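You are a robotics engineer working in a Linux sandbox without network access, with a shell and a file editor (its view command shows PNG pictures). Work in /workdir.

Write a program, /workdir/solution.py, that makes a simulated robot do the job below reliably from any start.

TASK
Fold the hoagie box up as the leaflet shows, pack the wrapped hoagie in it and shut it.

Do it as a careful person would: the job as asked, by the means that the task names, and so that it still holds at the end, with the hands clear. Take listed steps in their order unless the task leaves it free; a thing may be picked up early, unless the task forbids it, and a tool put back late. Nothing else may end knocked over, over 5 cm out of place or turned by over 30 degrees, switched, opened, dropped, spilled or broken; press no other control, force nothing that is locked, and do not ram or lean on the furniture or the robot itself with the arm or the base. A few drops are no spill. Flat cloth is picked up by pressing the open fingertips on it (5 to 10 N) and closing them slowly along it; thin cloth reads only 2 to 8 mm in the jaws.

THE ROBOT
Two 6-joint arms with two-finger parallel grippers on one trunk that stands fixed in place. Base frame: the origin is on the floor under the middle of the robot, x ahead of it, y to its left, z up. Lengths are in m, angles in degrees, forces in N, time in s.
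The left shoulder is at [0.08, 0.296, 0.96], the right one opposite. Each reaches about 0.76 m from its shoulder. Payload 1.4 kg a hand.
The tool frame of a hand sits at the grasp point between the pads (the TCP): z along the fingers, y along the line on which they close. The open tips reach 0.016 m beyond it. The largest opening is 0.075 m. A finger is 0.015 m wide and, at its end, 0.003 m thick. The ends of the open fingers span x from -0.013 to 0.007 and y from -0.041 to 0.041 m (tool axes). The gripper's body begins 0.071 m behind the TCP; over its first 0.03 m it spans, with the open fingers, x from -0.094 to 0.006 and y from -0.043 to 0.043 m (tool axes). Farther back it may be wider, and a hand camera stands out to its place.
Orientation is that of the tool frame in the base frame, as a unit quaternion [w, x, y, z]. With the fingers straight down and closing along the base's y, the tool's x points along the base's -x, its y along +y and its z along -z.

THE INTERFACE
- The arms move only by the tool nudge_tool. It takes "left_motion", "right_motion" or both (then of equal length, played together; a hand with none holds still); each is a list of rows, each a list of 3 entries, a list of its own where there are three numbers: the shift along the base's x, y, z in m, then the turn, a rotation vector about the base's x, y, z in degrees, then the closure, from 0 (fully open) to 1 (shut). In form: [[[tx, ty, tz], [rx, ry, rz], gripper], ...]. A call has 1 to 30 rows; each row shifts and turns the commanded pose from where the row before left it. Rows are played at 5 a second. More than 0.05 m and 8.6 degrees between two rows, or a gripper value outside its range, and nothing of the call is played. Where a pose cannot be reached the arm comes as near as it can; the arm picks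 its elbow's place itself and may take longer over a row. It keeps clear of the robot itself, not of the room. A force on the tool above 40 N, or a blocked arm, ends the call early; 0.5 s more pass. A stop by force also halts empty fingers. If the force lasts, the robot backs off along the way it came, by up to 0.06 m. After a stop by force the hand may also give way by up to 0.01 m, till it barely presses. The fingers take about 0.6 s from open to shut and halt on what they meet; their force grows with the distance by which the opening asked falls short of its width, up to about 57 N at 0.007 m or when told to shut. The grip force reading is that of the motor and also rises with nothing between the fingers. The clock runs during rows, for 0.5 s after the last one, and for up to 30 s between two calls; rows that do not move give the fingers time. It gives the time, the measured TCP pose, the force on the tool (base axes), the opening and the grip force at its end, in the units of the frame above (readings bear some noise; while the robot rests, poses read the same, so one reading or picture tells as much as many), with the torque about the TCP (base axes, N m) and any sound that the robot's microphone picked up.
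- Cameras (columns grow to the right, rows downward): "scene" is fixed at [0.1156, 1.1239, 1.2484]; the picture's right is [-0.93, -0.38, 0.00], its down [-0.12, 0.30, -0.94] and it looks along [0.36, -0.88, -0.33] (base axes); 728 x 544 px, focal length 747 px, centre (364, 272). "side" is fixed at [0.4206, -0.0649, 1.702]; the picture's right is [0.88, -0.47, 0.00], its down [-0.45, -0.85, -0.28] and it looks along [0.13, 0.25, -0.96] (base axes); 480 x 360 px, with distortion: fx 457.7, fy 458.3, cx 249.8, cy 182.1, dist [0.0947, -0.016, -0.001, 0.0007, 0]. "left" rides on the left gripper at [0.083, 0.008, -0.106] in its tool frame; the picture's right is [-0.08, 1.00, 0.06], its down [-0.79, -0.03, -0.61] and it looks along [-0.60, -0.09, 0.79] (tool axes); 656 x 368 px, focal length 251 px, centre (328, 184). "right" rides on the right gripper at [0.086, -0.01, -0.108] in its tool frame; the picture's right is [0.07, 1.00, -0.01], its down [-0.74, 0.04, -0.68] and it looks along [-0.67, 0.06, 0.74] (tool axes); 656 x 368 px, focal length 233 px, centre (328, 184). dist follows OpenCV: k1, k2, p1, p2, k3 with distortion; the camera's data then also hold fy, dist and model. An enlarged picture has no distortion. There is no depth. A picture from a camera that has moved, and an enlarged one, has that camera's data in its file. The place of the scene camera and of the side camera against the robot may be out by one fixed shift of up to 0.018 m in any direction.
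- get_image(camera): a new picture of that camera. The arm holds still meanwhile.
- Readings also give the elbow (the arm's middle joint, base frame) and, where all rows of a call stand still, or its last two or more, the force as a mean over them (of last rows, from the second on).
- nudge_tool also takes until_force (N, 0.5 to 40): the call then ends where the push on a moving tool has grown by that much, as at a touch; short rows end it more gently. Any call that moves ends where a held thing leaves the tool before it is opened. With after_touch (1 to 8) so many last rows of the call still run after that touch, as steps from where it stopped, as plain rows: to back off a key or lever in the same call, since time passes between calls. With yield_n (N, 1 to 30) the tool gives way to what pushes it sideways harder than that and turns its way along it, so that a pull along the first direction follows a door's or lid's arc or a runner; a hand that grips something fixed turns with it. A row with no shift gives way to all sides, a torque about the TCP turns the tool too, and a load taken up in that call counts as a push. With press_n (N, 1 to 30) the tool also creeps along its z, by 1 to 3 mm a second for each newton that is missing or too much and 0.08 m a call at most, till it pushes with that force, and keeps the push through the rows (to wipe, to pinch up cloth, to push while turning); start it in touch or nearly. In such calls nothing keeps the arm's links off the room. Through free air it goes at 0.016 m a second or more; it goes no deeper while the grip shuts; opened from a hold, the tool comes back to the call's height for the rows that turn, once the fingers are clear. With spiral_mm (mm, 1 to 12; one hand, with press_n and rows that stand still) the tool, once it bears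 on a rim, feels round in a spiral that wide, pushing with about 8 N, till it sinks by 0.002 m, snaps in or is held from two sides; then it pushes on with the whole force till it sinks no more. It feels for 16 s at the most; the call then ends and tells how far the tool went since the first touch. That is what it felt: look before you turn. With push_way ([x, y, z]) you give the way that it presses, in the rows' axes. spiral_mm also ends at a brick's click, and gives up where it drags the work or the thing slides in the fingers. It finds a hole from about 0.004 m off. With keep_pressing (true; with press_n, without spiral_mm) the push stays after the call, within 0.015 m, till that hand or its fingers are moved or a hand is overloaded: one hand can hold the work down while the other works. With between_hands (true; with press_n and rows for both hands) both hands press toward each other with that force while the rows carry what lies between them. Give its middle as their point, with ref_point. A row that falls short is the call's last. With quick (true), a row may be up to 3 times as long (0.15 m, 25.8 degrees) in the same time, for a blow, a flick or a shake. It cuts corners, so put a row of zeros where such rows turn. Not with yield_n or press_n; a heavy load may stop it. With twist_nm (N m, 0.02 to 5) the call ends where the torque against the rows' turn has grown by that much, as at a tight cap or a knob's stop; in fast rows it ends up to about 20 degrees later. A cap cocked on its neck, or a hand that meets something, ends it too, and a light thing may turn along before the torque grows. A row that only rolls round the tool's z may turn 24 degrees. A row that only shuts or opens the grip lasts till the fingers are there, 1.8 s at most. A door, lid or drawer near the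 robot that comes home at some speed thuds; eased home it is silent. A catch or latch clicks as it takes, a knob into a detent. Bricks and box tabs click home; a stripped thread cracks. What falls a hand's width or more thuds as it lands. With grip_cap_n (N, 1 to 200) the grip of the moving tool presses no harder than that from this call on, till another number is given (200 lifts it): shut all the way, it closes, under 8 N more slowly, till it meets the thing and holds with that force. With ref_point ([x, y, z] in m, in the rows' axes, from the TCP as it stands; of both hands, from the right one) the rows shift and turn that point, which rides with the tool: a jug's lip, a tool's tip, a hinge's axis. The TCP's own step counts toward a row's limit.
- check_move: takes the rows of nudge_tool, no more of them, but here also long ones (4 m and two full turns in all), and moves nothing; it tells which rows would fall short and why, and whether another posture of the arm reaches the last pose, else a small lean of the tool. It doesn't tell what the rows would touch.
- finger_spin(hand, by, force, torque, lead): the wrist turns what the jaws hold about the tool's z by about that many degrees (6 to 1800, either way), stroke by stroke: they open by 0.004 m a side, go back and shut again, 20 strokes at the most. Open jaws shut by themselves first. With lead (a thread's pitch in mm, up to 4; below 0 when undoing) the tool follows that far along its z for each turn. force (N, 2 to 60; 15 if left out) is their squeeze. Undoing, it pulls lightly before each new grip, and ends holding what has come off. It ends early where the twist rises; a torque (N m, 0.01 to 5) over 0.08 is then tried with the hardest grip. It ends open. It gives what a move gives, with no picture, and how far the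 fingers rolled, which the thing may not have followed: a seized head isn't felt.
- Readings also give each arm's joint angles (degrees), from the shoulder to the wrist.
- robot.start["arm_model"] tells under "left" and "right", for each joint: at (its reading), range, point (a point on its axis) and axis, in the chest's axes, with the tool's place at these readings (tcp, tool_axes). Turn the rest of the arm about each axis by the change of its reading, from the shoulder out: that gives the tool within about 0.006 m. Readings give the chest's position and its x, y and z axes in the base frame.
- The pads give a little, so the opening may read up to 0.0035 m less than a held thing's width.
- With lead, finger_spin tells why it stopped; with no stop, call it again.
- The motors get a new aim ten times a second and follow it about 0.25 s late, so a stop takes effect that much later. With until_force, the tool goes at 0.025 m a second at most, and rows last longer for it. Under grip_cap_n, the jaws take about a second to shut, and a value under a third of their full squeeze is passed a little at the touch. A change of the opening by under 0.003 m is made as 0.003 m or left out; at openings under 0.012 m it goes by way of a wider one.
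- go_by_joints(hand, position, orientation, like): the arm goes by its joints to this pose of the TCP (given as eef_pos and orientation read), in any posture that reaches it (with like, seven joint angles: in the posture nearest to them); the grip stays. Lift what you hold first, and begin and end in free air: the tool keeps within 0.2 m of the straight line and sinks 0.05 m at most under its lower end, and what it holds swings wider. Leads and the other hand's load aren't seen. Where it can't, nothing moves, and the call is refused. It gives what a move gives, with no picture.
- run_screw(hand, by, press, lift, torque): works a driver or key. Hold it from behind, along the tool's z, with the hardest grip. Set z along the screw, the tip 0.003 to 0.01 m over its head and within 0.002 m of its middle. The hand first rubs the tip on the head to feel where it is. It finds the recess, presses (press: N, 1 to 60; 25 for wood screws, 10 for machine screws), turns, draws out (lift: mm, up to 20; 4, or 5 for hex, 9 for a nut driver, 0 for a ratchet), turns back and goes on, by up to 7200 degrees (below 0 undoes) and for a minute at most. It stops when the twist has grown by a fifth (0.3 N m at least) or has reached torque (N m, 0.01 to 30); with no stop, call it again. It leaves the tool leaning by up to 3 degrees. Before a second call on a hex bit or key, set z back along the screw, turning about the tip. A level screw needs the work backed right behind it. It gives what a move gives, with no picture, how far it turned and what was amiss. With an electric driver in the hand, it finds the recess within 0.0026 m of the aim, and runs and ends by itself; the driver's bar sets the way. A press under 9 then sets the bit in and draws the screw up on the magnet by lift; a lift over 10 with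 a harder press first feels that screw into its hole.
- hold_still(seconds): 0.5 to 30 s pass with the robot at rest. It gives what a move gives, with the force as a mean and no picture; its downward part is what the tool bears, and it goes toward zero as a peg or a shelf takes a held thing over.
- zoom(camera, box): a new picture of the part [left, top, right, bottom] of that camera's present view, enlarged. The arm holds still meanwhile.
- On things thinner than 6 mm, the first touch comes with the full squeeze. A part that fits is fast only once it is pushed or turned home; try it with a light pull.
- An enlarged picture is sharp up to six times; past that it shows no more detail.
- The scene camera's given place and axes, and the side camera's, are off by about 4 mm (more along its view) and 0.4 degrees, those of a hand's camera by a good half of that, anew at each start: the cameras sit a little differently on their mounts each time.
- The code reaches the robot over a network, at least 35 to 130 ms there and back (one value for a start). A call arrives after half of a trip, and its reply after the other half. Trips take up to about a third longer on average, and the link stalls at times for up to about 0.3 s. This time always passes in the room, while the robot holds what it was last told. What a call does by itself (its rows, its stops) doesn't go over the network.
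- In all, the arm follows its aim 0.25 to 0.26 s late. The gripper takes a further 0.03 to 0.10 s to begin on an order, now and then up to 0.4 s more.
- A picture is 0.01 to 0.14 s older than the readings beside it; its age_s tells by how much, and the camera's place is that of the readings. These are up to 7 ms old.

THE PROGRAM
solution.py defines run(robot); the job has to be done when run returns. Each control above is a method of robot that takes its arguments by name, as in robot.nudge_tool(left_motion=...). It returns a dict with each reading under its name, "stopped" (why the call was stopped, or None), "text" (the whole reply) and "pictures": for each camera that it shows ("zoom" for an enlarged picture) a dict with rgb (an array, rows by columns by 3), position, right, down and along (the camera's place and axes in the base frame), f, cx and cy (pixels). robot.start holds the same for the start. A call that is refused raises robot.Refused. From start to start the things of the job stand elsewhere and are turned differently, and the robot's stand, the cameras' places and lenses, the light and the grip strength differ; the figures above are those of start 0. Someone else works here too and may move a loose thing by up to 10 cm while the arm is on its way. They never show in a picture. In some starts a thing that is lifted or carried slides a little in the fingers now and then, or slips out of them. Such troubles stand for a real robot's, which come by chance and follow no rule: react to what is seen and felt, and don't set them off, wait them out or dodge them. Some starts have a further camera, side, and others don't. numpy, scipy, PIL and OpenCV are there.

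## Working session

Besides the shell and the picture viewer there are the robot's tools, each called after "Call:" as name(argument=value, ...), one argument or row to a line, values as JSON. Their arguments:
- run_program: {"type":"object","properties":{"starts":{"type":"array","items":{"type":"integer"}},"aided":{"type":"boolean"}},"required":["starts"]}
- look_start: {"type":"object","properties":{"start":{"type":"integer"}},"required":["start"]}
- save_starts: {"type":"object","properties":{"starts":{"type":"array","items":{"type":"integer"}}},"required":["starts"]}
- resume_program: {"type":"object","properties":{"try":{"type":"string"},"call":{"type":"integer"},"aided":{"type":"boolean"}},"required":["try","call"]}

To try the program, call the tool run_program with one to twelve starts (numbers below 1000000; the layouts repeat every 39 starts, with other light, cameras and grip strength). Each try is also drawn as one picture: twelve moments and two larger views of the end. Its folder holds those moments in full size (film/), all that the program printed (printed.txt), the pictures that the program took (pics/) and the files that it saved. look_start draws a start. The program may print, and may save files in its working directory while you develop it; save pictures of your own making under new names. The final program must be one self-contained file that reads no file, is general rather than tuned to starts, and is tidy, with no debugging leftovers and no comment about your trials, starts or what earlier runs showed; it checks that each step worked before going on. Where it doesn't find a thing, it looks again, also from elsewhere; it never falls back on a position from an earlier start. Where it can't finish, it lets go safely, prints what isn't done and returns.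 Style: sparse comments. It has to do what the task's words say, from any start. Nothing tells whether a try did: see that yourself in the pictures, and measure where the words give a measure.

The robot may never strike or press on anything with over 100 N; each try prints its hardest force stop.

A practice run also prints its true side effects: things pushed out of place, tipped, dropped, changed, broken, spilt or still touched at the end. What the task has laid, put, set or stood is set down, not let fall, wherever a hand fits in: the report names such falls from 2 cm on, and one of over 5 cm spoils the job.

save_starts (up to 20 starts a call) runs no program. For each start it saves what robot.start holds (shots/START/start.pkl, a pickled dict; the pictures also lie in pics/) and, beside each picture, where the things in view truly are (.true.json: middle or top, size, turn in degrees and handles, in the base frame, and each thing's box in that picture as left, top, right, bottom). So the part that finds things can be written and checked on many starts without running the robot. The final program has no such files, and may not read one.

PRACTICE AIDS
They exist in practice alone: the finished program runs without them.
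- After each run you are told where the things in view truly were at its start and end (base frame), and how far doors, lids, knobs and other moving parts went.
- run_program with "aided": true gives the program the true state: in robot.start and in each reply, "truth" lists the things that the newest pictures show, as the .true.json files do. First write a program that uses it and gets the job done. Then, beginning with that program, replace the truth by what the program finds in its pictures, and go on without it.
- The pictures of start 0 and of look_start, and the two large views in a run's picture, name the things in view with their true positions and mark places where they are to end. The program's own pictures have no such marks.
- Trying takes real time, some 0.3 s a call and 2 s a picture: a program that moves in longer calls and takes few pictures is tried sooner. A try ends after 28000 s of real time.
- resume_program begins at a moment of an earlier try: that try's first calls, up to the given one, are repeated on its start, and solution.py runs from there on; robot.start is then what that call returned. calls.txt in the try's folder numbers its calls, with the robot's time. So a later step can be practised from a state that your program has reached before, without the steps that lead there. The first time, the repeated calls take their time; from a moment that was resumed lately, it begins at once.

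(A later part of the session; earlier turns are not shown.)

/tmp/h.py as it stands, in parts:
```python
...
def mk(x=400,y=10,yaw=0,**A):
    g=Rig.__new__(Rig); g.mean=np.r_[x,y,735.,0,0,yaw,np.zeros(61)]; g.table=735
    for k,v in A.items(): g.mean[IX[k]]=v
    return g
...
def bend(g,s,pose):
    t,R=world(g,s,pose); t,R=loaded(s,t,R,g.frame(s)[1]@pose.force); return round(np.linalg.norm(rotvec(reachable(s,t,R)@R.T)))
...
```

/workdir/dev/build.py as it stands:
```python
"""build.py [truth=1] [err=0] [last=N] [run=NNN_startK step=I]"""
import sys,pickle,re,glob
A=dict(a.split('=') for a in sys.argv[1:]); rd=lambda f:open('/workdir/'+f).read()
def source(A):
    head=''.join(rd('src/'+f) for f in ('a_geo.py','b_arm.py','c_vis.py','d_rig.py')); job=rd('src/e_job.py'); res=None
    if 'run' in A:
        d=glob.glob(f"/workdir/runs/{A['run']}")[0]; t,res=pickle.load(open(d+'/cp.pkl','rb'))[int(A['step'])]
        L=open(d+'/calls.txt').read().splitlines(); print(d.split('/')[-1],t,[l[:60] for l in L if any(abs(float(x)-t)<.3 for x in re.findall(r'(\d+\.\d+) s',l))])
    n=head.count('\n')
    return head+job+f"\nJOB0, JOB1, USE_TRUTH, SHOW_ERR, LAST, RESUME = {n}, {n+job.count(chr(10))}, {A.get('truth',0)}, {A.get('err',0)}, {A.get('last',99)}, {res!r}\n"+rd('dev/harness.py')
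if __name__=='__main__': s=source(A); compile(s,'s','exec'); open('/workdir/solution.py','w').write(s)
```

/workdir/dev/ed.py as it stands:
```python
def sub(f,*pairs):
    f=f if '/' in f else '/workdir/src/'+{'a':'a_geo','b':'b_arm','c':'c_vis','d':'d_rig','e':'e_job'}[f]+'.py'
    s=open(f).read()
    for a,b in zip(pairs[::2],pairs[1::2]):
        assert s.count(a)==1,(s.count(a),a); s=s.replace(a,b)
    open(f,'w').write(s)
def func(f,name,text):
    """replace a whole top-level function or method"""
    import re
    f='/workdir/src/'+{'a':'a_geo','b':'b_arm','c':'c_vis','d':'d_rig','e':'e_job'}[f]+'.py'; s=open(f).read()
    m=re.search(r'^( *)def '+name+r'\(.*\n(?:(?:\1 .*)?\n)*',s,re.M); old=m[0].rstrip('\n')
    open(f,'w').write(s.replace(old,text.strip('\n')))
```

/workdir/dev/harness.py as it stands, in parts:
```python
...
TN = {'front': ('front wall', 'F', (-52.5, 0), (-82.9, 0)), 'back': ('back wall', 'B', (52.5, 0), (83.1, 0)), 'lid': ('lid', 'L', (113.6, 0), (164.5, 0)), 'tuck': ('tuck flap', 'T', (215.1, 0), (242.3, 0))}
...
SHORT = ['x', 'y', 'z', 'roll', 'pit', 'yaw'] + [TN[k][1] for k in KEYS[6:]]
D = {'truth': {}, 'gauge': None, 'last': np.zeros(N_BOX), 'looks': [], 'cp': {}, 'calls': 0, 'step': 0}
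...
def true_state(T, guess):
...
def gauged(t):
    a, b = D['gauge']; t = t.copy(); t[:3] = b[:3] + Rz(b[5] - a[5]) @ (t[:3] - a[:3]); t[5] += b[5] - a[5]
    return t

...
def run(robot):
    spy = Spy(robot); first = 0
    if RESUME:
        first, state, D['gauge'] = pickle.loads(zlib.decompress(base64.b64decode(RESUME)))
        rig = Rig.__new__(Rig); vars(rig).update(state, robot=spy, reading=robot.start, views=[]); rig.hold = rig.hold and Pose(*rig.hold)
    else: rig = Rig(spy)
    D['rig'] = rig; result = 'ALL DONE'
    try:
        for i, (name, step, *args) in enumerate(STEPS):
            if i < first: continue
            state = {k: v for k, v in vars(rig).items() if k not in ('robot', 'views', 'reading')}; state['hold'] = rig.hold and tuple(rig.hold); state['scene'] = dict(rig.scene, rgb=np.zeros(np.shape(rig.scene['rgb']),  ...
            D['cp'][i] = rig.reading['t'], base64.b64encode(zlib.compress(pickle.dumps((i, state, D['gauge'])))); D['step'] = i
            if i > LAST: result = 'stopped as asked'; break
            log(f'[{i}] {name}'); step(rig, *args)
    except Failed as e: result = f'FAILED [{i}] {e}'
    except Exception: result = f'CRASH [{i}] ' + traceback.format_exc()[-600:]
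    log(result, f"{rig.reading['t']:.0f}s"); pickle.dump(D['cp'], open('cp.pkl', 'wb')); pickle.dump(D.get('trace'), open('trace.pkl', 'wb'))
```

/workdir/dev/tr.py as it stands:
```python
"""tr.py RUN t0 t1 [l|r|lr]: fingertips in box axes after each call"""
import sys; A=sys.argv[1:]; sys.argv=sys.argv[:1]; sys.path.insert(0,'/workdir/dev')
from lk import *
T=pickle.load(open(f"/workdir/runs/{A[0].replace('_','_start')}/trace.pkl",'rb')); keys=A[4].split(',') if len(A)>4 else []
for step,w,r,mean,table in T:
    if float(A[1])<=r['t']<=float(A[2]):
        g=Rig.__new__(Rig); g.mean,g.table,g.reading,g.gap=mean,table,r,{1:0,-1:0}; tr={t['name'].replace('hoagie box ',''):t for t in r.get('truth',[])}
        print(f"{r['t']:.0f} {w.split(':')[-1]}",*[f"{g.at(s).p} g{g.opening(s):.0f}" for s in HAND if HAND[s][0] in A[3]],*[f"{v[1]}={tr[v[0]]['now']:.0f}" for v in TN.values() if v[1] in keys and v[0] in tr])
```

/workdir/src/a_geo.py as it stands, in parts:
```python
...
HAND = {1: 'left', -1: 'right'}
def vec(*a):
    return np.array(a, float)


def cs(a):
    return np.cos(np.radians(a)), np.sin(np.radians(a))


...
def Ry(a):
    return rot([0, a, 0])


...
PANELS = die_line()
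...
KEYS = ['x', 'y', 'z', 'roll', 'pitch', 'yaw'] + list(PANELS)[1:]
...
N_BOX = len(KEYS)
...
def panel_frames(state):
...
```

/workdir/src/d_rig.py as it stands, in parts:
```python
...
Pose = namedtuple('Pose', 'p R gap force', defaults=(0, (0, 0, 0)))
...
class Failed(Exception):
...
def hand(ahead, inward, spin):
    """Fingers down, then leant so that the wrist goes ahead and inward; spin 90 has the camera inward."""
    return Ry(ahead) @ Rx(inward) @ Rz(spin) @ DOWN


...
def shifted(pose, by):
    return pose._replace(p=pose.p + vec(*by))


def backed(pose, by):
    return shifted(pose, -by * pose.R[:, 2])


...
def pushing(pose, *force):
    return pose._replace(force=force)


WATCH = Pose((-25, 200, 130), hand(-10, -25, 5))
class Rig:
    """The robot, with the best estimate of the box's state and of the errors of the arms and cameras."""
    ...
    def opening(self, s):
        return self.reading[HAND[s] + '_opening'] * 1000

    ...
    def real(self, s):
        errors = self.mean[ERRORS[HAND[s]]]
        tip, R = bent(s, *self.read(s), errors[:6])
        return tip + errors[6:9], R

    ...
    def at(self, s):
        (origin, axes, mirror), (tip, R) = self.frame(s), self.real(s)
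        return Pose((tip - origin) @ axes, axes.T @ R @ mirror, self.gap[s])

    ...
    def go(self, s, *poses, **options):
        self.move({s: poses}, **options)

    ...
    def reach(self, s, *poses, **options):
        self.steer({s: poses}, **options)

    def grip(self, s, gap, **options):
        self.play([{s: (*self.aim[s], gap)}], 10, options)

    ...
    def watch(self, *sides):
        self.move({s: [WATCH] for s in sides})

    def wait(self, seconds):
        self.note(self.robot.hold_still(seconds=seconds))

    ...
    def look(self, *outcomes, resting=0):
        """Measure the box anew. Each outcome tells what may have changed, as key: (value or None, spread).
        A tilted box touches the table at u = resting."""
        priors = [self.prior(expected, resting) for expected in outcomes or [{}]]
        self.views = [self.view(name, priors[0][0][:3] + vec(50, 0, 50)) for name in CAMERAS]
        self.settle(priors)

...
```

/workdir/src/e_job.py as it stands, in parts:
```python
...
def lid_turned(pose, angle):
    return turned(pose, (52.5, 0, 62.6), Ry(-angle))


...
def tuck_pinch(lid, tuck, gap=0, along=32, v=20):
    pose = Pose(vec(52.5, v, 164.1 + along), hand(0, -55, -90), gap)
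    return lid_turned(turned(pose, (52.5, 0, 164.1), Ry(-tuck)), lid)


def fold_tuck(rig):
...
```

```bash
cd /workdir && python dev/tr.py 078_10 600 660 lr B,L,T; cat dev/lk.py | head -50
```

```text
601 623 [-24 204 127] g0 [43 19 189] g2 B=91 L=-8 T=49
602 624 [-24 204 127] g0 [41 20 186] g30 B=91 L=-9 T=44
604 625 [-24 204 127] g0 [18 67 211] g30 L=-9 T=44
606 649 [-25 202 127] g0 [53 5 205] g0 B=91 L=-9 T=44
610 650 [-25 202 127] g0 [-27 1 167] g0 B=91 L=23 T=56
611 651 [-25 202 127] g0 [-31 2 150] g0 B=91 L=27 T=73
612 651 [-25 202 127] g0 [-32 2 150] g0 B=91 L=27 T=72
613 652 [-25 202 127] g0 [-29 3 124] g0 B=91 L=33 T=105
614 652 [-25 202 127] g0 [-29 3 121] g0 B=91 L=34 T=107
619 654 [16 5 123] g0 [-29 3 121] g0 B=91 L=34 T=107
621 657 [8 6 119] g0 [-30 6 108] g0 B=91 L=38 T=117
622 657 [9 4 123] g0 [-28 4 108] g0 B=91 L=35 T=120
623 657 [8 2 120] g0 [-28 -4 108] g0 B=91 L=38 T=120
624 657 [4 1 116] g0 [-33 1 99] g0 B=91 L=43 T=119
626 657 [-1 1 107] g0 [-36 1 88] g0 B=91 L=51 T=121
626 657 [-3 1 105] g0 [-37 1 83] g0 B=91 L=54 T=121
628 657 [-9 0 96] g0 [-42 0 69] g0 B=91 L=63 T=117
629 657 [-11 0 94] g0 [-44 0 65] g0 B=91 L=65 T=114
631 659 [-24 6 76] g0 [-70 1 84] g0 B=91 L=80 T=98
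633 660 [-24 5 76] g0 [-78 111 114] g0 B=91 L=80 T=98
636 661 [-24 5 76] g0 [-27 201 132] g0 B=91 L=80 T=98
639 662 [-25 9 61] g0 [-27 201 132] g0 B=91 L=91 T=88
654 664 [-22 121 120] g0 [-27 201 132] g0 L=91
657 665 [-28 202 126] g0 [-27 201 132] g0 L=91
"""lk.py RUN n1 n2.. [cams=012] [w=480] [o=t|e|n]: recorded looks, with the true (green) or estimated (red) outline"""
import sys,glob,pickle; sys.path.insert(0,'/workdir/dev'); ARGS=sys.argv[1:]; sys.argv=sys.argv[:1]
import build; from mont import mont
exec(compile(build.source({}).replace("open('log.txt', 'w')","sys.stdout").split('class Spy')[0],'s','exec'))
def looks(run):
    out=[]
    with open(glob.glob(f'/workdir/runs/{run.replace("_","_start")}*')[0]+'/looks.pkl' if '_' not in run else f'/workdir/runs/{run.replace("_","_start")}/looks.pkl','rb') as f:
        while f.peek(1): out.append(pickle.load(f))
    return out
def unpack(p,mean):
    rgb=cv2.imdecode(p['jpg'],1)[...,::-1]
    v=View('scene',dict(rgb=rgb,f=1,cx=0,cy=0,position=[0,0,0],right=[1,0,0],down=[0,1,0],along=[0,0,1]),None,np.zeros(15),np.zeros((1,4)))
    vars(v).update({k:a for k,a in p.items() if k!='jpg'}); v.adjust(mean[ERRORS[v.name]]); return v
def overlay(v,*states):
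    im=np.ascontiguousarray((255*(v.rgb[...,::-1]/255.)**.75).astype(np.uint8))
    for st,c in states:
        if st is not None:
            for p in Edges(v,st[:N_BOX]).pixels: cv2.circle(im,tuple(int(round(a)) for a in p),1,c,-1)
    return im
if __name__=='__main__':
    O=dict(a.split('=') for a in ARGS if '=' in a); ims=[]; lab=[]; cams=O.get('cams','012')
    for a in ARGS:
        if '=' in a: continue
        if '_' in a: L=looks(a); continue
        r=L[int(a)]
        for c in cams:
            v=unpack(r['views'][int(c)%len(r['views'])],r['mean']); o=O.get('o','n')
            ims.append(overlay(v,*[(r[k],col) for k,col in (('truth',(0,255,0)),('est',(0,0,255))) if k[0] in o and r['kind']=='box'])); lab.append(f"{a} {v.name}")
    mont(ims,'/workdir/view/m.png',int(O.get('cols',len(cams))),int(O.get('w',480)),lab)
```

```bash
cd /workdir && cp src/e_job.py dev/e_job_079.py && cat dev/ed.py dev/build.py dev/last.sh dev/sum.py; ls /tmp/h.py && cat /tmp/h.py; cp /tmp/h.py dev/h.py
```

```text
def sub(f,*pairs):
    f=f if '/' in f else '/workdir/src/'+{'a':'a_geo','b':'b_arm','c':'c_vis','d':'d_rig','e':'e_job'}[f]+'.py'
    s=open(f).read()
    for a,b in zip(pairs[::2],pairs[1::2]):
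        assert s.count(a)==1,(s.count(a),a); s=s.replace(a,b)
    open(f,'w').write(s)
def func(f,name,text):
    """replace a whole top-level function or method"""
    import re
    f='/workdir/src/'+{'a':'a_geo','b':'b_arm','c':'c_vis','d':'d_rig','e':'e_job'}[f]+'.py'; s=open(f).read()
    m=re.search(r'^( *)def '+name+r'\(.*\n(?:(?:\1 .*)?\n)*',s,re.M); old=m[0].rstrip('\n')
    open(f,'w').write(s.replace(old,text.strip('\n')))
"""build.py [truth=1] [err=0] [last=N] [run=NNN_startK step=I]"""
import sys,pickle,re,glob
A=dict(a.split('=') for a in sys.argv[1:]); rd=lambda f:open('/workdir/'+f).read()
def source(A):
    head=''.join(rd('src/'+f) for f in ('a_geo.py','b_arm.py','c_vis.py','d_rig.py')); job=rd('src/e_job.py'); res=None
    if 'run' in A:
        d=glob.glob(f"/workdir/runs/{A['run']}")[0]; t,res=pickle.load(open(d+'/cp.pkl','rb'))[int(A['step'])]
        L=open(d+'/calls.txt').read().splitlines(); print(d.split('/')[-1],t,[l[:60] for l in L if any(abs(float(x)-t)<.3 for x in re.findall(r'(\d+\.\d+) s',l))])
    n=head.count('\n')
    return head+job+f"\nJOB0, JOB1, USE_TRUTH, SHOW_ERR, LAST, RESUME = {n}, {n+job.count(chr(10))}, {A.get('truth',0)}, {A.get('err',0)}, {A.get('last',99)}, {res!r}\n"+rd('dev/harness.py')
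if __name__=='__main__': s=source(A); compile(s,'s','exec'); open('/workdir/solution.py','w').write(s)
#!/bin/bash
for d in $(ls -d /workdir/runs/*|tail -${1:-1}); do echo "== ${d##*/}"; cat $d/log.txt; done; date +%H:%M
"""sum.py [N dirs] : short summary of the last runs"""
import sys,glob,re,collections
for d in sorted(glob.glob('/workdir/runs/*'))[-int(sys.argv[1]):]:
    L=open(d+'/log.txt').read().splitlines(); print('==',d.split('/')[-1],L[-1][:150])
    seq=[]
    for l in L:
        m=re.match(r'  #\d+ (?:\d+s )?(\w+)',l)
        if l.startswith('['): seq.append([l[1:l.index(']')],0])
        elif m: seq[-1][1]+=1
    print('  looks',' '.join(f'{a}:{b}' for a,b in seq))
    C=collections.Counter(' '.join(l.split()[:2])+(' force' if 'force' in l else '') for l in L if re.match(r' +(STOP|SHORT|HEARD)',l) and not ('lock_side' in l and ('left the' in l or 'click' in l)))
    if C: print('  ',dict(C))
    if 'ALL DONE' not in L[-1]: print('\n'.join(l[:170] for l in L[-int(sys.argv[2]) if len(sys.argv)>2 else -6:-1]))
/tmp/h.py
import sys; sys.path.insert(0,'/workdir/dev'); sys.argv=sys.argv[:1]
import model as M, numpy as np, build
exec(compile(build.source({}).split('# ======== dev')[0],'s','exec')); np.set_printoptions(precision=0,suppress=True,linewidth=200)
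def mk(x=400,y=10,yaw=0,**A):
    g=Rig.__new__(Rig); g.mean=np.r_[x,y,735.,0,0,yaw,np.zeros(61)]; g.table=735
    for k,v in A.items(): g.mean[IX[k]]=v
    return g
def world(g,s,pose):
    o,ax,m=g.frame(s); return o+ax@pose.p,ax@pose.R@m
def bend(g,s,pose):
    t,R=world(g,s,pose); t,R=loaded(s,t,R,g.frame(s)[1]@pose.force); return round(np.linalg.norm(rotvec(reachable(s,t,R)@R.T)))
def fakeview(g,s,pose,others=()):
    tip,R=world(g,s,pose); ax=np.array([[0,1,0],[-.77,0,-.64],[-.64,0,.77]])@R.T
    pic=dict(rgb=np.zeros((368,656,3),np.uint8),f=245,cx=328,cy=184,position=(tip+R@vec(85,0,-123))/1000,right=ax[0],down=ax[1],along=ax[2])
    sp=np.vstack([arm_spheres(s,tip,R,pose.gap)]+[arm_spheres(-s,*world(g,-s,o),o.gap) for o in others])
    return View(HAND[s],pic,{s:(tip,R)},np.zeros(15),sp)
def boxclear(g,s,pose):
    H=np.vstack(list(M.hand(*world(g,s,pose),1-pose.gap/75).values()))[::7]; fr=panel_frames(g.mean[:N_BOX])
    N=['base','F','B','Lid','T']+[a+b for a in 'lr' for b in ('fe','be','w','o','t','i')]; T=dict(zip(N,zip(*fr)))
    return min(M.pdist(H,k,T).min() for k in T)
def standclear(g,s,pose):
    H=np.vstack(list(M.hand(*world(g,s,pose),1-pose.gap/75).values()))[::7]; return np.hypot(np.maximum(H[:,0]-155,0),np.maximum(abs(H[:,2]-867)-26,0)).min()
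```

```bash
cd /workdir && cat > /tmp/p.py <<'EOF'
import sys; sys.path.insert(0,'/workdir/dev')
from ed import *
func('e','lid_press','''
def lid_press(angle, moment=0, r=68, gap=70):
    """The rear jaw on the lid."""
    c, s = cs(angle)
    tilt = Ry(np.interp(angle, (66, 85), (-25, 0)))
    tip = vec(52.5 - r * s + 4 * c, 0, 62.6 + r * c + 4 * s)
    return Pose(tip - tilt[:, 0] * gap / 2, tilt @ hand(0, -35, -90), gap, vec(-c, 0, -s) * moment / r)
''')
func('e','tuck_press','''
def corner_jaws(lid, tuck, gap, push=0, clear=4):
    """Jaws astride the tuck flap's crease, the front one on the flap."""
    c, s = cs(lid + tuck)
    tilt = Ry(min(88 - lid - tuck / 2, 30))
    tip = tuck_pinch(lid, tuck, 0, 38, 0).p + clear * vec(c, 0, s)
    return Pose(tip + tilt[:, 0] * gap / 2, tilt @ hand(0, -40, -90), gap, (0, 0, -push))
''')
func('e','shut','''
def shut(rig):
    """Draw the lid over by the tuck flap, squeeze that in, lower it behind the front wall and press the lid home."""
    lid, tuck = rig['lid'] + 1.4 * (rig['back'] - 90), rig['tuck']
    near = corner_jaws(lid, tuck, 74, 0, 15)
    rig.go(-1, shifted(near, (-15, 30, 60)), near)
    rig.reach(-1, corner_jaws(lid, tuck, 74), corner_jaws(10, tuck + 3, 74, 2), corner_jaws(24, tuck + 8, 74, 4), rounds=2)
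    rig.reach(-1, corner_jaws(26, 72, 74, 5), rounds=2)
    rig.reach(-1, corner_jaws(26, 88, 74, 6), rounds=2)
    rig.reach(-1, corner_jaws(26, 90, 60, 6), rounds=1, step=3, grip_cap_n=14)
    for tuck, gap in ((100, 51), (110, 43), (118, 35)):
        rig.reach(-1, corner_jaws(27, tuck, gap, 6), rounds=1, step=3)
    rig.look({'lid': (29, 6), 'tuck': (117, 8)})
    for lid in (40, 53, 66):
        rig.reach(-1, corner_jaws(lid, 118, 35, 4), rounds=2, step=6, limit=12)
    rig.look({'lid': (66, 5), 'tuck': (114, 6)})
    rig.reach(-1, lid_press(69, 400, 63, 42), lid_press(72, 400, 63, 52), rounds=1, step=3, grip_cap_n=200)
    rig.go(-1, lid_press(80, 500), step=5)
    rig.go(-1, lid_press(90, 800), step=5)
    rig.wait(12)
    rig.go(-1, lid_press(90), shifted(lid_press(90), (0, 60, 80)))
    rig.watch(-1)
    rig.look({'lid': (90, 5), 'tuck': (89, 3)})
''')
EOF
python /tmp/p.py; cat > /tmp/t.py <<'EOF'
import sys; sys.path.insert(0,'/workdir/dev')
from h import *
for x in (385,450):
    g=mk(x)
    print([bend(g,-1,corner_jaws(*a)) for a in ((-8,44,74),(10,47,74,2),(26,72,74,5),(26,90,60,6),(27,118,35,6),(66,118,35,4))],bend(g,-1,shifted(corner_jaws(-8,44,74,0,15),(-15,30,60))),bend(g,-1,lid_press(90,800)))
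EOF
python /tmp/t.py; python dev/build.py truth=1 err=1 run=079_start21 step=19
```

```text
[14, 2, 0, 0, 0, 0] 18 0
[29, 18, 3, 0, 0, 0] 33 0
079_start21 557.7 ['467 557.7 s nudge_tool', '468 557.7 s get_image', '469 557.8 s get_image', '470 557.9 s zoom']
```

```bash
cd /workdir && cat > /tmp/p.py <<'EOF'
import sys; sys.path.insert(0,'/workdir/dev')
from ed import *
sub('e',"Ry(min(88 - lid - tuck / 2, 30))","Ry(min(88 - lid - tuck / 2, .42 * (lid + tuck) - 19))")
EOF
python /tmp/p.py; python /tmp/t.py; python dev/build.py truth=1 err=1 run=079_start21 step=19
```

```text
[0, 0, 0, 0, 0, 0] 0 0
[1, 0, 0, 0, 0, 0] 5 0
079_start21 557.7 ['467 557.7 s nudge_tool', '468 557.7 s get_image', '469 557.8 s get_image', '470 557.9 s zoom']
```

Call:
resume_program(
  try="079_start21",
  call=467,
  aided=true,
)

```text
start 21: the program ran to its end; ended at 601 s after 32 calls; force stops 0; side effects: none; picture: runs/080_start21/film.png
truly, at the start (base frame, m): hoagie box middle [0.353, 0.072, 0.736], turned -82.0 degrees; wrapped hoagie middle [0.535, -0.188, 0.757], turned -20.0 degrees; hoagie box inside top [0.357, 0.073, 0.737], turned -82.0 degrees; hoagie box left outer wall middle [0.332, 0.217, 0.736], turned to -0.0 degrees (shut 90.0, open 0.0); hoagie box left back ear middle [0.415, 0.218, 0.736], turned to 0.0 degrees (shut 90.0, open 0.0); hoagie box back wall middle [0.435, 0.084, 0.736], turned to -0.0 degrees (shut 90.0, open 0.0); hoagie box left wall top middle [0.327, 0.251, 0.736], turned to 0.0 degrees (shut 90.0, open 0.0); hoagie box left front ear middle [0.253, 0.195, 0.736], turned to -0.0 degrees (shut 90.0, open 0.0); hoagie box front wall middle [0.271, 0.06, 0.736], turned to -0.0 degrees (shut 90.0, open 0.0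); hoagie box left inner wall middle [0.323, 0.284, 0.736], turned to 0.0 degrees (shut 90.0, open 0.0); hoagie box left lid wing middle [0.498, 0.221, 0.736], turned to 0.0 degrees (shut 90.0, open 0.0); hoagie box lid middle [0.516, 0.096, 0.736], turned to -0.0 degrees (shut 90.0, open 0.0); hoagie box right back ear middle [0.453, -0.05, 0.736], turned to 0.0 degrees (shut 90.0, open 0.0); hoagie box right outer wall middle [0.374, -0.073, 0.736], turned to 0.0 degrees (shut 90.0, open 0.0); hoagie box tuck flap middle [0.593, 0.107, 0.736], turned to -0.0 degrees (shut 90.0, open 0.0); hoagie box right front ear middle [0.292, -0.074, 0.736], turned to -0.0 degrees (shut 90.0, open 0.0)
truly, at the end (base frame, m): hoagie box middle [0.446, 0.004, 0.736], turned -85.0 degrees; wrapped hoagie middle [0.443, 0.006, 0.76], turned 92.0 degrees; hoagie box inside top [0.45, 0.004, 0.737], turned -85.0 degrees; hoagie box right wall top middle [0.456, -0.108, 0.797], turned to 80.1 degrees (shut 90.0, open 0.0); hoagie box right lid wing middle [0.452, -0.098, 0.808], turned to 96.8 degrees (shut 90.0, open 0.0); hoagie box left wall top middle [0.437, 0.116, 0.797], turned to 80.1 degrees (shut 90.0, open 0.0); hoagie box left lid wing middle [0.434, 0.106, 0.808], turned to 95.3 degrees (shut 90.0, open 0.0); hoagie box right front ear middle [0.427, -0.111, 0.764], turned to 89.5 degrees (shut 90.0, open 0.0); hoagie box right outer wall middle [0.456, -0.112, 0.767], turned to 89.6 degrees (shut 90.0, open 0.0); hoagie box right inner wall middle [0.456, -0.105, 0.768], turned to 99.1 degrees (shut 90.0, open 0.0); hoagie box left front ear middle [0.408, 0.114, 0.764], turned to 89.5 degrees (shut 90.0, open 0.0); hoagie box right back ear middle [0.485, -0.106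, 0.764], turned to 89.5 degrees (shut 90.0, open 0.0); hoagie box left outer wall middle [0.436, 0.119, 0.767], turned to 89.6 degrees (shut 90.0, open 0.0); hoagie box left inner wall middle [0.437, 0.112, 0.768], turned to 99.1 degrees (shut 90.0, open 0.0); hoagie box left back ear middle [0.465, 0.119, 0.764], turned to 89.5 degrees (shut 90.0, open 0.0); hoagie box tuck flap middle [0.388, -0.001, 0.854], turned to 36.9 degrees (shut 90.0, open 0.0)
truly, parts that move: hoagie box left outer wall turns from 90 (shut) to 0 (open) degrees: -0 at the start, -7.5 to 90.3 on the way, 89.6 at the end; hoagie box left back ear turns from 90 (shut) to 0 (open) degrees: 0 at the start, -75.3 to 140.6 on the way, 89.5 at the end; hoagie box back wall turns from 90 (shut) to 0 (open) degrees: -0 at the start, -0.4 to 160.1 on the way, 91.3 at the end; hoagie box left wall top turns from 90 (shut) to 0 (open) degrees: 0 at the start, -2.4 to 85.9 on the way, 80.1 at the end; hoagie box left front ear turns from 90 (shut) to 0 (open) degrees: -0 at the start, -0 to 149.1 on the way, 89.5 at the end; hoagie box front wall turns from 90 (shut) to 0 (open) degrees: -0 at the start, -4.4 to 107.7 on the way, 91 at the end; hoagie box left inner wall turns from 90 (shut) to 0 (open) degrees: 0 at the start, 0 to 109.5 on the way, 99.1 at the end; hoagie box left lid wing turns from 90 (shut) to 0 (open) degrees: 0 at the start, -12.1 to 164.4 on the way, 95.3 at the end
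```

```bash
cd /workdir && dev/last.sh; python dev/tr.py 080_21 556 640 r B,L,T,lw,rw
```

```text
== 080_start21
[19] shutting the lid
  #0 571s shut:658 x=414 y=5 F=90 B=91 L=51 T=62 lfe=90 lbe=90 lw=95 lo=90 lt=80 li=99 rfe=90 rbe=90 rw=97 ro=90 rt=80 ri=99 ERR y-4 T+21 lo+7 ro+10
  #1 578s shut:661 x=434 yaw=4 L=85 T=52 ERR x-16 F-7 B-11 L-5 T+54
  #2 601s shut:668 x=440 L=54 T=37 ERR L+32 T+50 ro+9
ALL DONE 601s
13:05
560 651 [92 2 205] g74 B=90 L=-7 T=44 lw=95 rw=97
563 652 [20 2 159] g74 B=91 L=24 T=56 lw=95 rw=97
564 652 [11 2 150] g74 B=91 L=30 T=56 lw=95 rw=97
564 653 [1 4 136] g74 B=91 L=36 T=56 lw=95 rw=97
565 653 [1 2 137] g74 B=91 L=35 T=56 lw=95 rw=97
566 654 [-3 2 130] g74 B=91 L=39 T=58 lw=95 rw=97
567 654 [1 2 132] g74 B=91 L=37 T=58 lw=95 rw=97
568 655 [2 -1 131] g60 B=91 L=39 T=63 lw=95 rw=97
569 657 [-5 -2 126] g52 B=91 L=43 T=64 lw=95 rw=97
570 657 [-3 -2 125] g43 B=91 L=47 T=64 lw=95 rw=97
571 657 [-5 -1 121] g35 B=91 L=51 T=62 lw=95 rw=97
573 660 [-17 2 108] g35 B=91 L=61 T=60 lw=95 rw=97
574 660 [-19 2 104] g35 B=91 L=64 T=57 lw=95 rw=97
576 660 [-26 3 86] g35 B=91 L=76 T=53 lw=95 rw=97
576 660 [-27 2 86] g35 B=91 L=76 T=53 lw=95 rw=97
578 660 [-31 4 69] g35 B=91 L=85 T=52 lw=95 rw=97
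578 660 [-33 3 69] g35 B=91 L=85 T=52 lw=95 rw=97
580 662 [-55 5 67] g52 B=91 L=86 T=40 lw=95 rw=97
582 663 [-58 4 68] g69 B=91 L=86 T=39 lw=95 rw=97
583 664 [-56 6 70] g69 B=91 L=87 T=34 lw=95 rw=97
598 666 [-50 60 142] g69 L=54 T=37 lw=95 rw=97
601 667 [-24 199 130] g0 T=37 lw=95 rw=97
```

```bash
cd /workdir && cat > dev/tr.py <<'EOF'
"""tr.py RUN t0 t1 [l|r|lr] keys: fingertips in box axes after each call; key X gives the box's true place"""
import sys; A=sys.argv[1:]; sys.argv=sys.argv[:1]; sys.path.insert(0,'/workdir/dev')
from lk import *
T=pickle.load(open(f"/workdir/runs/{A[0].replace('_','_start')}/trace.pkl",'rb')); keys=A[4].split(',') if len(A)>4 else []
for step,w,r,mean,table in T:
    if float(A[1])<=r['t']<=float(A[2]):
        g=Rig.__new__(Rig); g.mean,g.table,g.reading,g.gap=mean,table,r,{1:0,-1:0}; tr={t['name'].replace('hoagie box ',''):t for t in r.get('truth',[])}
        b=tr.get('hoagie box'); X=[np.r_[np.array(b['centre'])*1000,b['yaw']+90,b.get('tilt',0)]] if b and 'X' in keys else []
        print(f"{r['t']:.0f} {w.split(':')[-1]}",*[f"{g.at(s).p} g{g.opening(s):.0f}" for s in HAND if HAND[s][0] in A[3]],*[f"{v[1]}={tr[v[0]]['now']:.0f}" for v in TN.values() if v[1] in keys and v[0] in tr],*X)
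EOF
python dev/tr.py 080_21 556 572 r L,T,X; python dev/tr.py 079_21 556 580 r L,T,X; python dev/tr.py 078_10 604 630 r L,T,X
```

```text
560 651 [92 2 205] g74 L=-7 T=44 [397 -2 736 5 0]
563 652 [20 2 159] g74 L=24 T=56 [397 -2 736 5 0]
564 652 [11 2 150] g74 L=30 T=56 [397 -2 736 5 0]
564 653 [1 4 136] g74 L=36 T=56 [397 -2 736 5 0]
565 653 [1 2 137] g74 L=35 T=56 [397 -2 736 5 0]
566 654 [-3 2 130] g74 L=39 T=58 [397 -2 736 5 0]
567 654 [1 2 132] g74 L=37 T=58 [398 -1 736 5 0]
568 655 [2 -1 131] g60 L=39 T=63 [407 1 736 4 0]
569 657 [-5 -2 126] g52 L=43 T=64 [409 1 736 4 0]
570 657 [-3 -2 125] g43 L=47 T=64 [417 2 736 2 0]
571 657 [-5 -1 121] g35 L=51 T=62 [420 2 736 3 0]
556 624 [42 21 185] g30 L=-7 T=44 [397 -2 736 5 0]
558 625 [22 70 212] g30 L=-7 T=44 [397 -2 736 5 0]
560 649 [53 2 204] g0 L=-7 T=44 [397 -2 736 5 0]
563 650 [-24 1 166] g0 L=24 T=54 [397 -2 736 5 0]
564 650 [-27 1 167] g0 L=24 T=54 [397 -2 737 5 1]
565 651 [-33 1 149] g0 L=30 T=70 [397 -2 736 5 0]
567 652 [-29 4 124] g0 L=35 T=107 [397 -2 736 5 0]
567 652 [-29 3 119] g0 L=40 T=96 [408 -1 736 5 0]
572 654 [-40 3 119] g0 L=40 T=96 [408 -1 736 5 0]
574 657 [-33 5 102] g0 L=49 T=104 [417 0 736 8 0]
576 657 [-30 6 105] g0 L=48 T=103 [419 0 736 9 0]
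576 657 [-31 6 100] g0 L=52 T=100 [421 0 736 9 0]
577 657 [-32 6 98] g0 L=52 T=99 [421 0 736 9 0]
578 657 [-32 -5 93] g0 L=66 T=77 [429 2 736 9 0]
579 657 [-34 -5 90] g0 L=68 T=72 [429 2 736 9 0]
606 649 [53 5 205] g0 L=-9 T=44 [397 2 732 1 0]
610 650 [-27 1 167] g0 L=23 T=56 [397 2 732 1 1]
611 651 [-31 2 150] g0 L=27 T=73 [397 2 732 1 0]
612 651 [-32 2 150] g0 L=27 T=72 [397 2 732 1 0]
613 652 [-29 3 124] g0 L=33 T=105 [397 2 732 1 0]
614 652 [-29 3 121] g0 L=34 T=107 [397 2 732 1 0]
619 654 [-29 3 121] g0 L=34 T=107 [397 2 732 1 0]
621 657 [-30 6 108] g0 L=38 T=117 [397 2 732 1 0]
622 657 [-28 4 108] g0 L=35 T=120 [397 2 732 1 0]
623 657 [-28 -4 108] g0 L=38 T=120 [397 2 732 1 0]
624 657 [-33 1 99] g0 L=43 T=119 [397 2 732 1 0]
626 657 [-36 1 88] g0 L=51 T=121 [397 2 732 1 0]
626 657 [-37 1 83] g0 L=54 T=121 [397 2 732 1 0]
628 657 [-42 0 69] g0 L=63 T=117 [397 2 732 1 0]
629 657 [-44 0 65] g0 L=65 T=114 [397 2 732 1 0]
```

```bash
cd /workdir && cat > dev/tp.py <<'EOF'
"""tp.py RUN t0 t1 l|r PANEL keys: both jaw tips in the flat coordinates of a panel (true state)"""
import sys; A=sys.argv[1:]; sys.argv=sys.argv[:1]; sys.path.insert(0,'/workdir/dev')
import build,pickle,zlib,base64
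exec(compile(build.source({}).replace("open('log.txt', 'w')","sys.stdout"),'s','exec'))
d=f"/workdir/runs/{A[0].replace('_','_start')}"; T=pickle.load(open(d+'/trace.pkl','rb')); cp=pickle.load(open(d+'/cp.pkl','rb'))
D['gauge']=pickle.loads(zlib.decompress(base64.b64decode(cp[max(cp)][1])))[2]; s=1 if A[3]=='l' else -1
name='base' if A[4]=='base' else KEYS[SHORT.index(A[4])]; keys=A[5].split(',') if len(A)>5 else []
for step,w,r,mean,table in T:
    if float(A[1])<=r['t']<=float(A[2]):
        g=Rig.__new__(Rig); g.mean,g.table,g.reading=mean,table,r; t=true_state({t['name'].replace('hoagie box ',''):t for t in r.get('truth',[])},mean[:N_BOX])
        if t is None: continue
        t=gauged(t); F=panel_frames(t); k=list(PANELS).index(name); tip,R=g.real(s); t[2]-=table
        tips=[(tip+R[:,1]*e*g.opening(s)/2-F[1][k])@F[0][k] for e in ((1,-1) if g.opening(s)>5 else (0,))]
        print(f"{r['t']:.0f} {w.split(':')[-1]}",*tips,*[f'{q}={t[SHORT.index(q)]:.0f}' for q in keys])
EOF
python dev/tp.py 080_21 556 572 r T L,T,x; python dev/tp.py 079_21 559 580 r T L,T,x
```

```text
560 651 [252 -2 -16] [210 -2 -77] L=-7 T=44 x=391
563 652 [240 -2 -6] [166 -2 -4] L=24 T=56 x=391
564 652 [239 -2 -6] [166 -2 5] L=30 T=56 x=391
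564 653 [237 -3 -6] [170 -4 24] L=36 T=56 x=391
565 653 [238 -1 -6] [171 -2 24] L=35 T=56 x=391
566 654 [237 -1 -6] [173 -3 30] L=39 T=58 x=391
567 654 [236 -2 -4] [171 -4 31] L=37 T=58 x=392
568 655 [235 -1 -5] [185 -2 29] L=39 T=63 x=401
569 657 [235 -1 -4] [193 -1 25] L=43 T=64 x=403
570 657 [233 -2 -4] [197 -1 19] L=47 T=64 x=411
571 657 [229 -3 -4] [199 -2 15] L=51 T=62 x=414
560 649 [254 -2 -15] L=-7 T=44 x=391
563 650 [248 -1 -5] L=24 T=54 x=391
564 650 [248 -1 -5] L=24 T=54 x=391
565 651 [246 -2 -4] L=30 T=70 x=391
567 652 [243 -4 -2] L=35 T=107 x=391
567 652 [245 -3 -2] L=40 T=96 x=401
572 654 [245 -3 -2] L=40 T=96 x=401
574 657 [244 -3 -1] L=49 T=104 x=410
576 657 [243 -3 -1] L=48 T=103 x=413
576 657 [243 -2 -1] L=52 T=100 x=415
577 657 [244 -2 -1] L=52 T=99 x=415
578 657 [228 7 -2] L=66 T=77 x=423
579 657 [228 7 -3] L=68 T=72 x=423
```

```bash
cd /workdir && cat > /tmp/p.py <<'EOF'
import sys; sys.path.insert(0,'/workdir/dev')
from ed import *
func('e','corner_jaws','''
def corner_jaws(lid, tuck, gap, push=(0, 0), clear=6, along=38):
    """Jaws astride the tuck flap's crease, the front one on the flap."""
    c, s = cs(lid + tuck)
    tilt = Ry(min(88 - lid - tuck / 2, .42 * (lid + tuck) - 19))
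    tip = tuck_pinch(lid, tuck, 0, along, 0).p + clear * vec(c, 0, s)
    return Pose(tip + tilt[:, 0] * gap / 2, tilt @ hand(0, -40, -90), gap, (push[0], 0, -push[1]))
''')
func('e','shut','''
def shut(rig):
    """Draw the lid over by the tuck flap, squeeze that in, lower it behind the front wall and press the lid home."""
    lid, tuck = rig['lid'] + 1.4 * (rig['back'] - 90), rig['tuck']
    near = corner_jaws(lid, tuck, 74, (0, 0), 15, 42)
    rig.go(-1, shifted(near, (0, 30, 50)), shifted(near, (12, 0, 0)))
    rig.reach(-1, corner_jaws(lid + 3, tuck, 74, (-.5, 0), 6, 42))
    rig.reach(-1, corner_jaws(10, tuck + 3, 74, (-1.5, 1), 6, 42), corner_jaws(24, tuck + 8, 74, (-1.5, 2), 6, 41), rounds=2)
    rig.reach(-1, corner_jaws(26, 72, 74, (1, 5)), rounds=2)
    rig.reach(-1, corner_jaws(26, 88, 74, (1.5, 6)), rounds=2)
    rig.reach(-1, corner_jaws(26, 90, 62, (1, 6)), rounds=1, step=3, grip_cap_n=14)
    for tuck, gap in ((100, 53), (110, 45), (118, 36)):
        rig.reach(-1, corner_jaws(27, tuck, gap, (0, 6)), rounds=1, step=3)
    rig.look({'lid': (29, 6), 'tuck': (117, 8)})
    for lid in (40, 53, 66):
        rig.reach(-1, corner_jaws(lid, 118, 36, (0, 4)), rounds=2, step=6, limit=12)
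    rig.look({'lid': (66, 5), 'tuck': (114, 6)})
    rig.reach(-1, lid_press(69, 400, 63, 42), lid_press(72, 400, 63, 52), rounds=1, step=3, grip_cap_n=200)
    rig.go(-1, lid_press(80, 500), step=5)
    rig.go(-1, lid_press(90, 800), step=5)
    rig.wait(12)
    rig.go(-1, lid_press(90), shifted(lid_press(90), (0, 60, 80)))
    rig.watch(-1)
    rig.look({'lid': (90, 5), 'tuck': (89, 3)})
''')
EOF
python /tmp/p.py; python dev/build.py truth=1 err=1 run=079_start21 step=19 >/dev/null
```

```text
(no output)
```

Call:
resume_program(
  try="079_start21",
  call=467,
  aided=true,
)

```text
start 21: the program ran to its end; ended at 608 s after 36 calls; force stops 0; side effects: none; picture: runs/081_start21/film.png
truly, at the start (base frame, m): hoagie box middle [0.353, 0.072, 0.736], turned -82.0 degrees; wrapped hoagie middle [0.535, -0.188, 0.757], turned -20.0 degrees; hoagie box inside top [0.357, 0.073, 0.737], turned -82.0 degrees; hoagie box left outer wall middle [0.332, 0.217, 0.736], turned to -0.0 degrees (shut 90.0, open 0.0); hoagie box left back ear middle [0.415, 0.218, 0.736], turned to 0.0 degrees (shut 90.0, open 0.0); hoagie box back wall middle [0.435, 0.084, 0.736], turned to -0.0 degrees (shut 90.0, open 0.0); hoagie box left wall top middle [0.327, 0.251, 0.736], turned to 0.0 degrees (shut 90.0, open 0.0); hoagie box left front ear middle [0.253, 0.195, 0.736], turned to -0.0 degrees (shut 90.0, open 0.0); hoagie box front wall middle [0.271, 0.06, 0.736], turned to -0.0 degrees (shut 90.0, open 0.0); hoagie box left inner wall middle [0.323, 0.284, 0.736], turned to 0.0 degrees (shut 90.0, open 0.0); hoagie box left lid wing middle [0.498, 0.221, 0.736], turned to 0.0 degrees (shut 90.0, open 0.0); hoagie box lid middle [0.516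, 0.096, 0.736], turned to -0.0 degrees (shut 90.0, open 0.0); hoagie box right back ear middle [0.453, -0.05, 0.736], turned to 0.0 degrees (shut 90.0, open 0.0); hoagie box right outer wall middle [0.374, -0.073, 0.736], turned to 0.0 degrees (shut 90.0, open 0.0); hoagie box tuck flap middle [0.593, 0.107, 0.736], turned to -0.0 degrees (shut 90.0, open 0.0); hoagie box right front ear middle [0.292, -0.074, 0.736], turned to -0.0 degrees (shut 90.0, open 0.0)
truly, at the end (base frame, m): hoagie box middle [0.403, 0.001, 0.736], turned -86.0 degrees; wrapped hoagie middle [0.402, 0.004, 0.76], turned 92.0 degrees; hoagie box right wall top middle [0.411, -0.112, 0.797], turned to 80.1 degrees (shut 90.0, open 0.0); hoagie box left wall top middle [0.394, 0.113, 0.797], turned to 80.2 degrees (shut 90.0, open 0.0); hoagie box right outer wall middle [0.412, -0.115, 0.767], turned to 89.6 degrees (shut 90.0, open 0.0); hoagie box left outer wall middle [0.394, 0.116, 0.767], turned to 89.6 degrees (shut 90.0, open 0.0); hoagie box right inner wall middle [0.411, -0.108, 0.768], turned to 99.1 degrees (shut 90.0, open 0.0); hoagie box left inner wall middle [0.395, 0.109, 0.768], turned to 99.1 degrees (shut 90.0, open 0.0); hoagie box right lid wing middle [0.412, -0.102, 0.772], turned to 94.0 degrees (shut 90.0, open 0.0); hoagie box left lid wing middle [0.396, 0.103, 0.772], turned to 95.3 degrees (shut 90.0, open 0.0); hoagie box lid middle [0.403, 0.001, 0.794], turned to 91.5 degrees (shut 90.0, open 0.0); hoagie box front wall middle [0.35, -0.003, 0.766], turned to 89.3 degrees (shut 90.0, open 0.0); hoagie box tuck flap middle [0.353, -0.003, 0.765], turned to 88.1 degrees (shut 90.0, open 0.0); hoagie box back wall middle [0.455, 0.005, 0.766], turned to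 91.1 degrees (shut 90.0, open 0.0); leaflet middle [0.761, 0.165, 0.867], turned -89.0 degrees
truly, parts that move: hoagie box left outer wall turns from 90 (shut) to 0 (open) degrees: -0 at the start, -0 to 89.6 on the way, 89.6 at the end; hoagie box left back ear turns from 90 (shut) to 0 (open) degrees: 0 at the start, 0 to 0 on the way, 0 at the end; hoagie box back wall turns from 90 (shut) to 0 (open) degrees: -0 at the start, -0 to 91.3 on the way, 91.1 at the end; hoagie box left wall top turns from 90 (shut) to 0 (open) degrees: 0 at the start, 0 to 80.2 on the way, 80.2 at the end; hoagie box left front ear turns from 90 (shut) to 0 (open) degrees: -0 at the start, -0 to 89.5 on the way, 89.5 at the end; hoagie box front wall turns from 90 (shut) to 0 (open) degrees: -0 at the start, -0 to 89.6 on the way, 89.3 at the end; hoagie box left inner wall turns from 90 (shut) to 0 (open) degrees: 0 at the start, 0 to 99.1 on the way, 99.1 at the end; hoagie box left lid wing turns from 90 (shut) to 0 (open) degrees: 0 at the start, 0 to 95.4 on the way, 95.3 at the end
```

```bash
cd /workdir && python dev/tp.py 081_21 556 640 r T L,T,x
```

```text
560 651 [249 -1 -27] [208 -1 -88] L=-7 T=44 x=391
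561 652 [253 -1 -7] [207 -1 -64] L=-4 T=44 x=391
562 652 [254 -1 -7] [208 -1 -65] L=-4 T=44 x=391
565 653 [253 -2 -6] [179 -2 -3] L=21 T=55 x=391
566 653 [253 -1 -6] [179 -2 -2] L=22 T=55 x=391
567 654 [248 -3 -4] [188 -4 39] L=27 T=75 x=391
568 654 [248 -1 -5] [188 -2 38] L=27 T=74 x=391
568 655 [248 -1 -4] [193 -3 46] L=29 T=82 x=391
569 655 [248 -1 -4] [192 -3 44] L=27 T=82 x=391
571 656 [248 -1 -4] [204 -2 41] L=29 T=86 x=394
572 658 [247 -1 -4] [212 -2 36] L=30 T=95 x=394
573 658 [244 -0 -3] [219 -1 34] L=32 T=105 x=394
574 658 [242 -1 -2] [227 -1 31] L=32 T=120 x=393
576 661 [242 -0 -2] [225 -1 30] L=42 T=119 x=393
577 661 [242 -1 -2] [223 -1 29] L=40 T=118 x=394
578 661 [242 -0 -3] [223 -1 28] L=43 T=115 x=393
580 661 [234 -1 -2] [218 -1 31] L=67 T=107 x=395
581 661 [234 -3 -0] [218 -2 32] L=67 T=107 x=395
583 661 [234 -1 -2] [213 -1 26] L=76 T=101 x=397
584 661 [235 -3 -2] [214 -2 27] L=76 T=101 x=397
585 661 [235 -3 -1] [214 -3 28] L=77 T=100 x=397
588 663 [223 -5 -17] [212 -4 34] L=85 T=94 x=397
589 664 [217 -6 -34] [210 -5 36] L=89 T=91 x=397
591 665 [209 -7 -33] [209 -7 36] L=92 T=88 x=397
605 667 [131 -61 -34] [133 -61 36] L=92 T=88 x=397
608 668 [144 -200 27] L=92 T=88 x=397
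```

```bash
cd /workdir && cat > /tmp/p.py <<'EOF'
import sys; sys.path.insert(0,'/workdir/dev')
from ed import *
func('e','shut','''
def squeeze_tuck(rig):
    """Draw the lid over by the flap with the front jaw, then close the jaws until the flap will clear the front wall."""
    lid, tuck = rig['lid'] + 1.4 * (rig['back'] - 90), rig['tuck']
    near = corner_jaws(lid, tuck, 74, (0, 0), 15, 42)
    rig.go(-1, shifted(near, (0, 30, 50)), shifted(near, (12, 0, 0)))
    rig.reach(-1, corner_jaws(lid + 3, tuck, 74, (-.5, 0), 6, 42))
    rig.reach(-1, corner_jaws(10, tuck + 3, 74, (-1.5, 1), 6, 42), corner_jaws(24, tuck + 8, 74, (-1.5, 2), 6, 42), rounds=2)
    rig.reach(-1, corner_jaws(26, max(72, tuck + 15), 74, (.5, 4), 6, 40), rounds=2)
    rig.reach(-1, corner_jaws(26, 88, 74, (1.5, 6)), rounds=2)
    for tuck, gap in ((90, 62), (100, 53), (110, 45), (118, 35)):
        rig.reach(-1, corner_jaws(26, tuck, gap, (1, 7)), rounds=1, step=3, grip_cap_n=14)
    rig.look({'lid': (30, 6), 'tuck': (118, 8)}, {'lid': (45, 10), 'tuck': (70, 15)})


def open_lid(rig):
    way = [tuck_pinch(rig['lid'], rig['tuck'] + 20, 0, 42, v)._replace(R=hand(0, -60, 0)) for v in (170, 88)]
    rig.reach(-1, *way, step=20, rounds=2)
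    way = [lid_turned(way[1], a - rig['lid'])._replace(R=way[1].R) for a in np.linspace(rig['lid'], -24, 6)]
    rig.go(-1, *way, shifted(way[-1], (-15, 90, 0)), WATCH, step=15)
    rig.look({'lid': (-5, 10), 'tuck': (None, 10)})


def shut(rig):
    for _ in range(4):
        if rig['lid'] > 8:
            open_lid(rig)
        fold_tuck(rig)
        squeeze_tuck(rig)
        if rig['tuck'] > 106:
            held = pushing(rig.at(-1), 1.5, 0, -4.5)
            rig.go(-1, *(lid_turned(held, a) for a in np.linspace(8, 68 - rig['lid'], 4)), step=7)
            rig.look({'lid': (68, 7), 'tuck': (112, 7)}, {'lid': (78, 7), 'tuck': (62, 15)})
        inside = rig['lid'] > 58 and rig['lid'] + rig['tuck'] > 165
        if inside:
            lid = rig['lid']
            rig.go(-1, lid_press(lid + 2, 400, 66, 40), lid_press(lid + 5, 400, 66, 52), step=3, grip_cap_n=200)
            rig.go(-1, lid_press(82, 500), lid_press(90, 800), step=5)
            rig.wait(12)
        rig.grip(-1, 70, grip_cap_n=200)
        rig.go(-1, backed(rig.at(-1), 110), WATCH)
        rig.look({'lid': (90, 4), 'tuck': (89, 2)}, {'lid': (54 if inside else 25, 15), 'tuck': (55, 12)})
        if rig['lid'] > 80:
            return
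    raise Failed('the lid does not stay shut')
''')
EOF
python /tmp/p.py; python dev/build.py truth=1 err=1 run=080_start21 step=19; tail -5 runs/080_start21/calls.txt; sed -i "s/    D\['rig'\] = rig; result = 'ALL DONE'/    D['rig'] = rig; result = 'ALL DONE'\n    if RESUME and RELOOK: rig.aim = {s: rig.read(s) for s in HAND}; rig.look({'lid': (None, 20), 'tuck': (None, 20)})/" dev/harness.py; sed -i "s/LAST, RESUME = {n}/LAST, RELOOK, RESUME = {n}/; s/{A.get('last',99)}, /{A.get('last',99)}, {A.get('relook',0)}, /" dev/build.py; python dev/build.py truth=1 err=1 run=080_start21 step=19 relook=1
```

```text
080_start21 557.7 ['467 557.7 s nudge_tool']
495 597.7 s nudge_tool
496 600.7 s nudge_tool
497 600.7 s get_image
498 600.8 s get_image
499 600.9 s zoom
080_start21 557.7 ['467 557.7 s nudge_tool']
```

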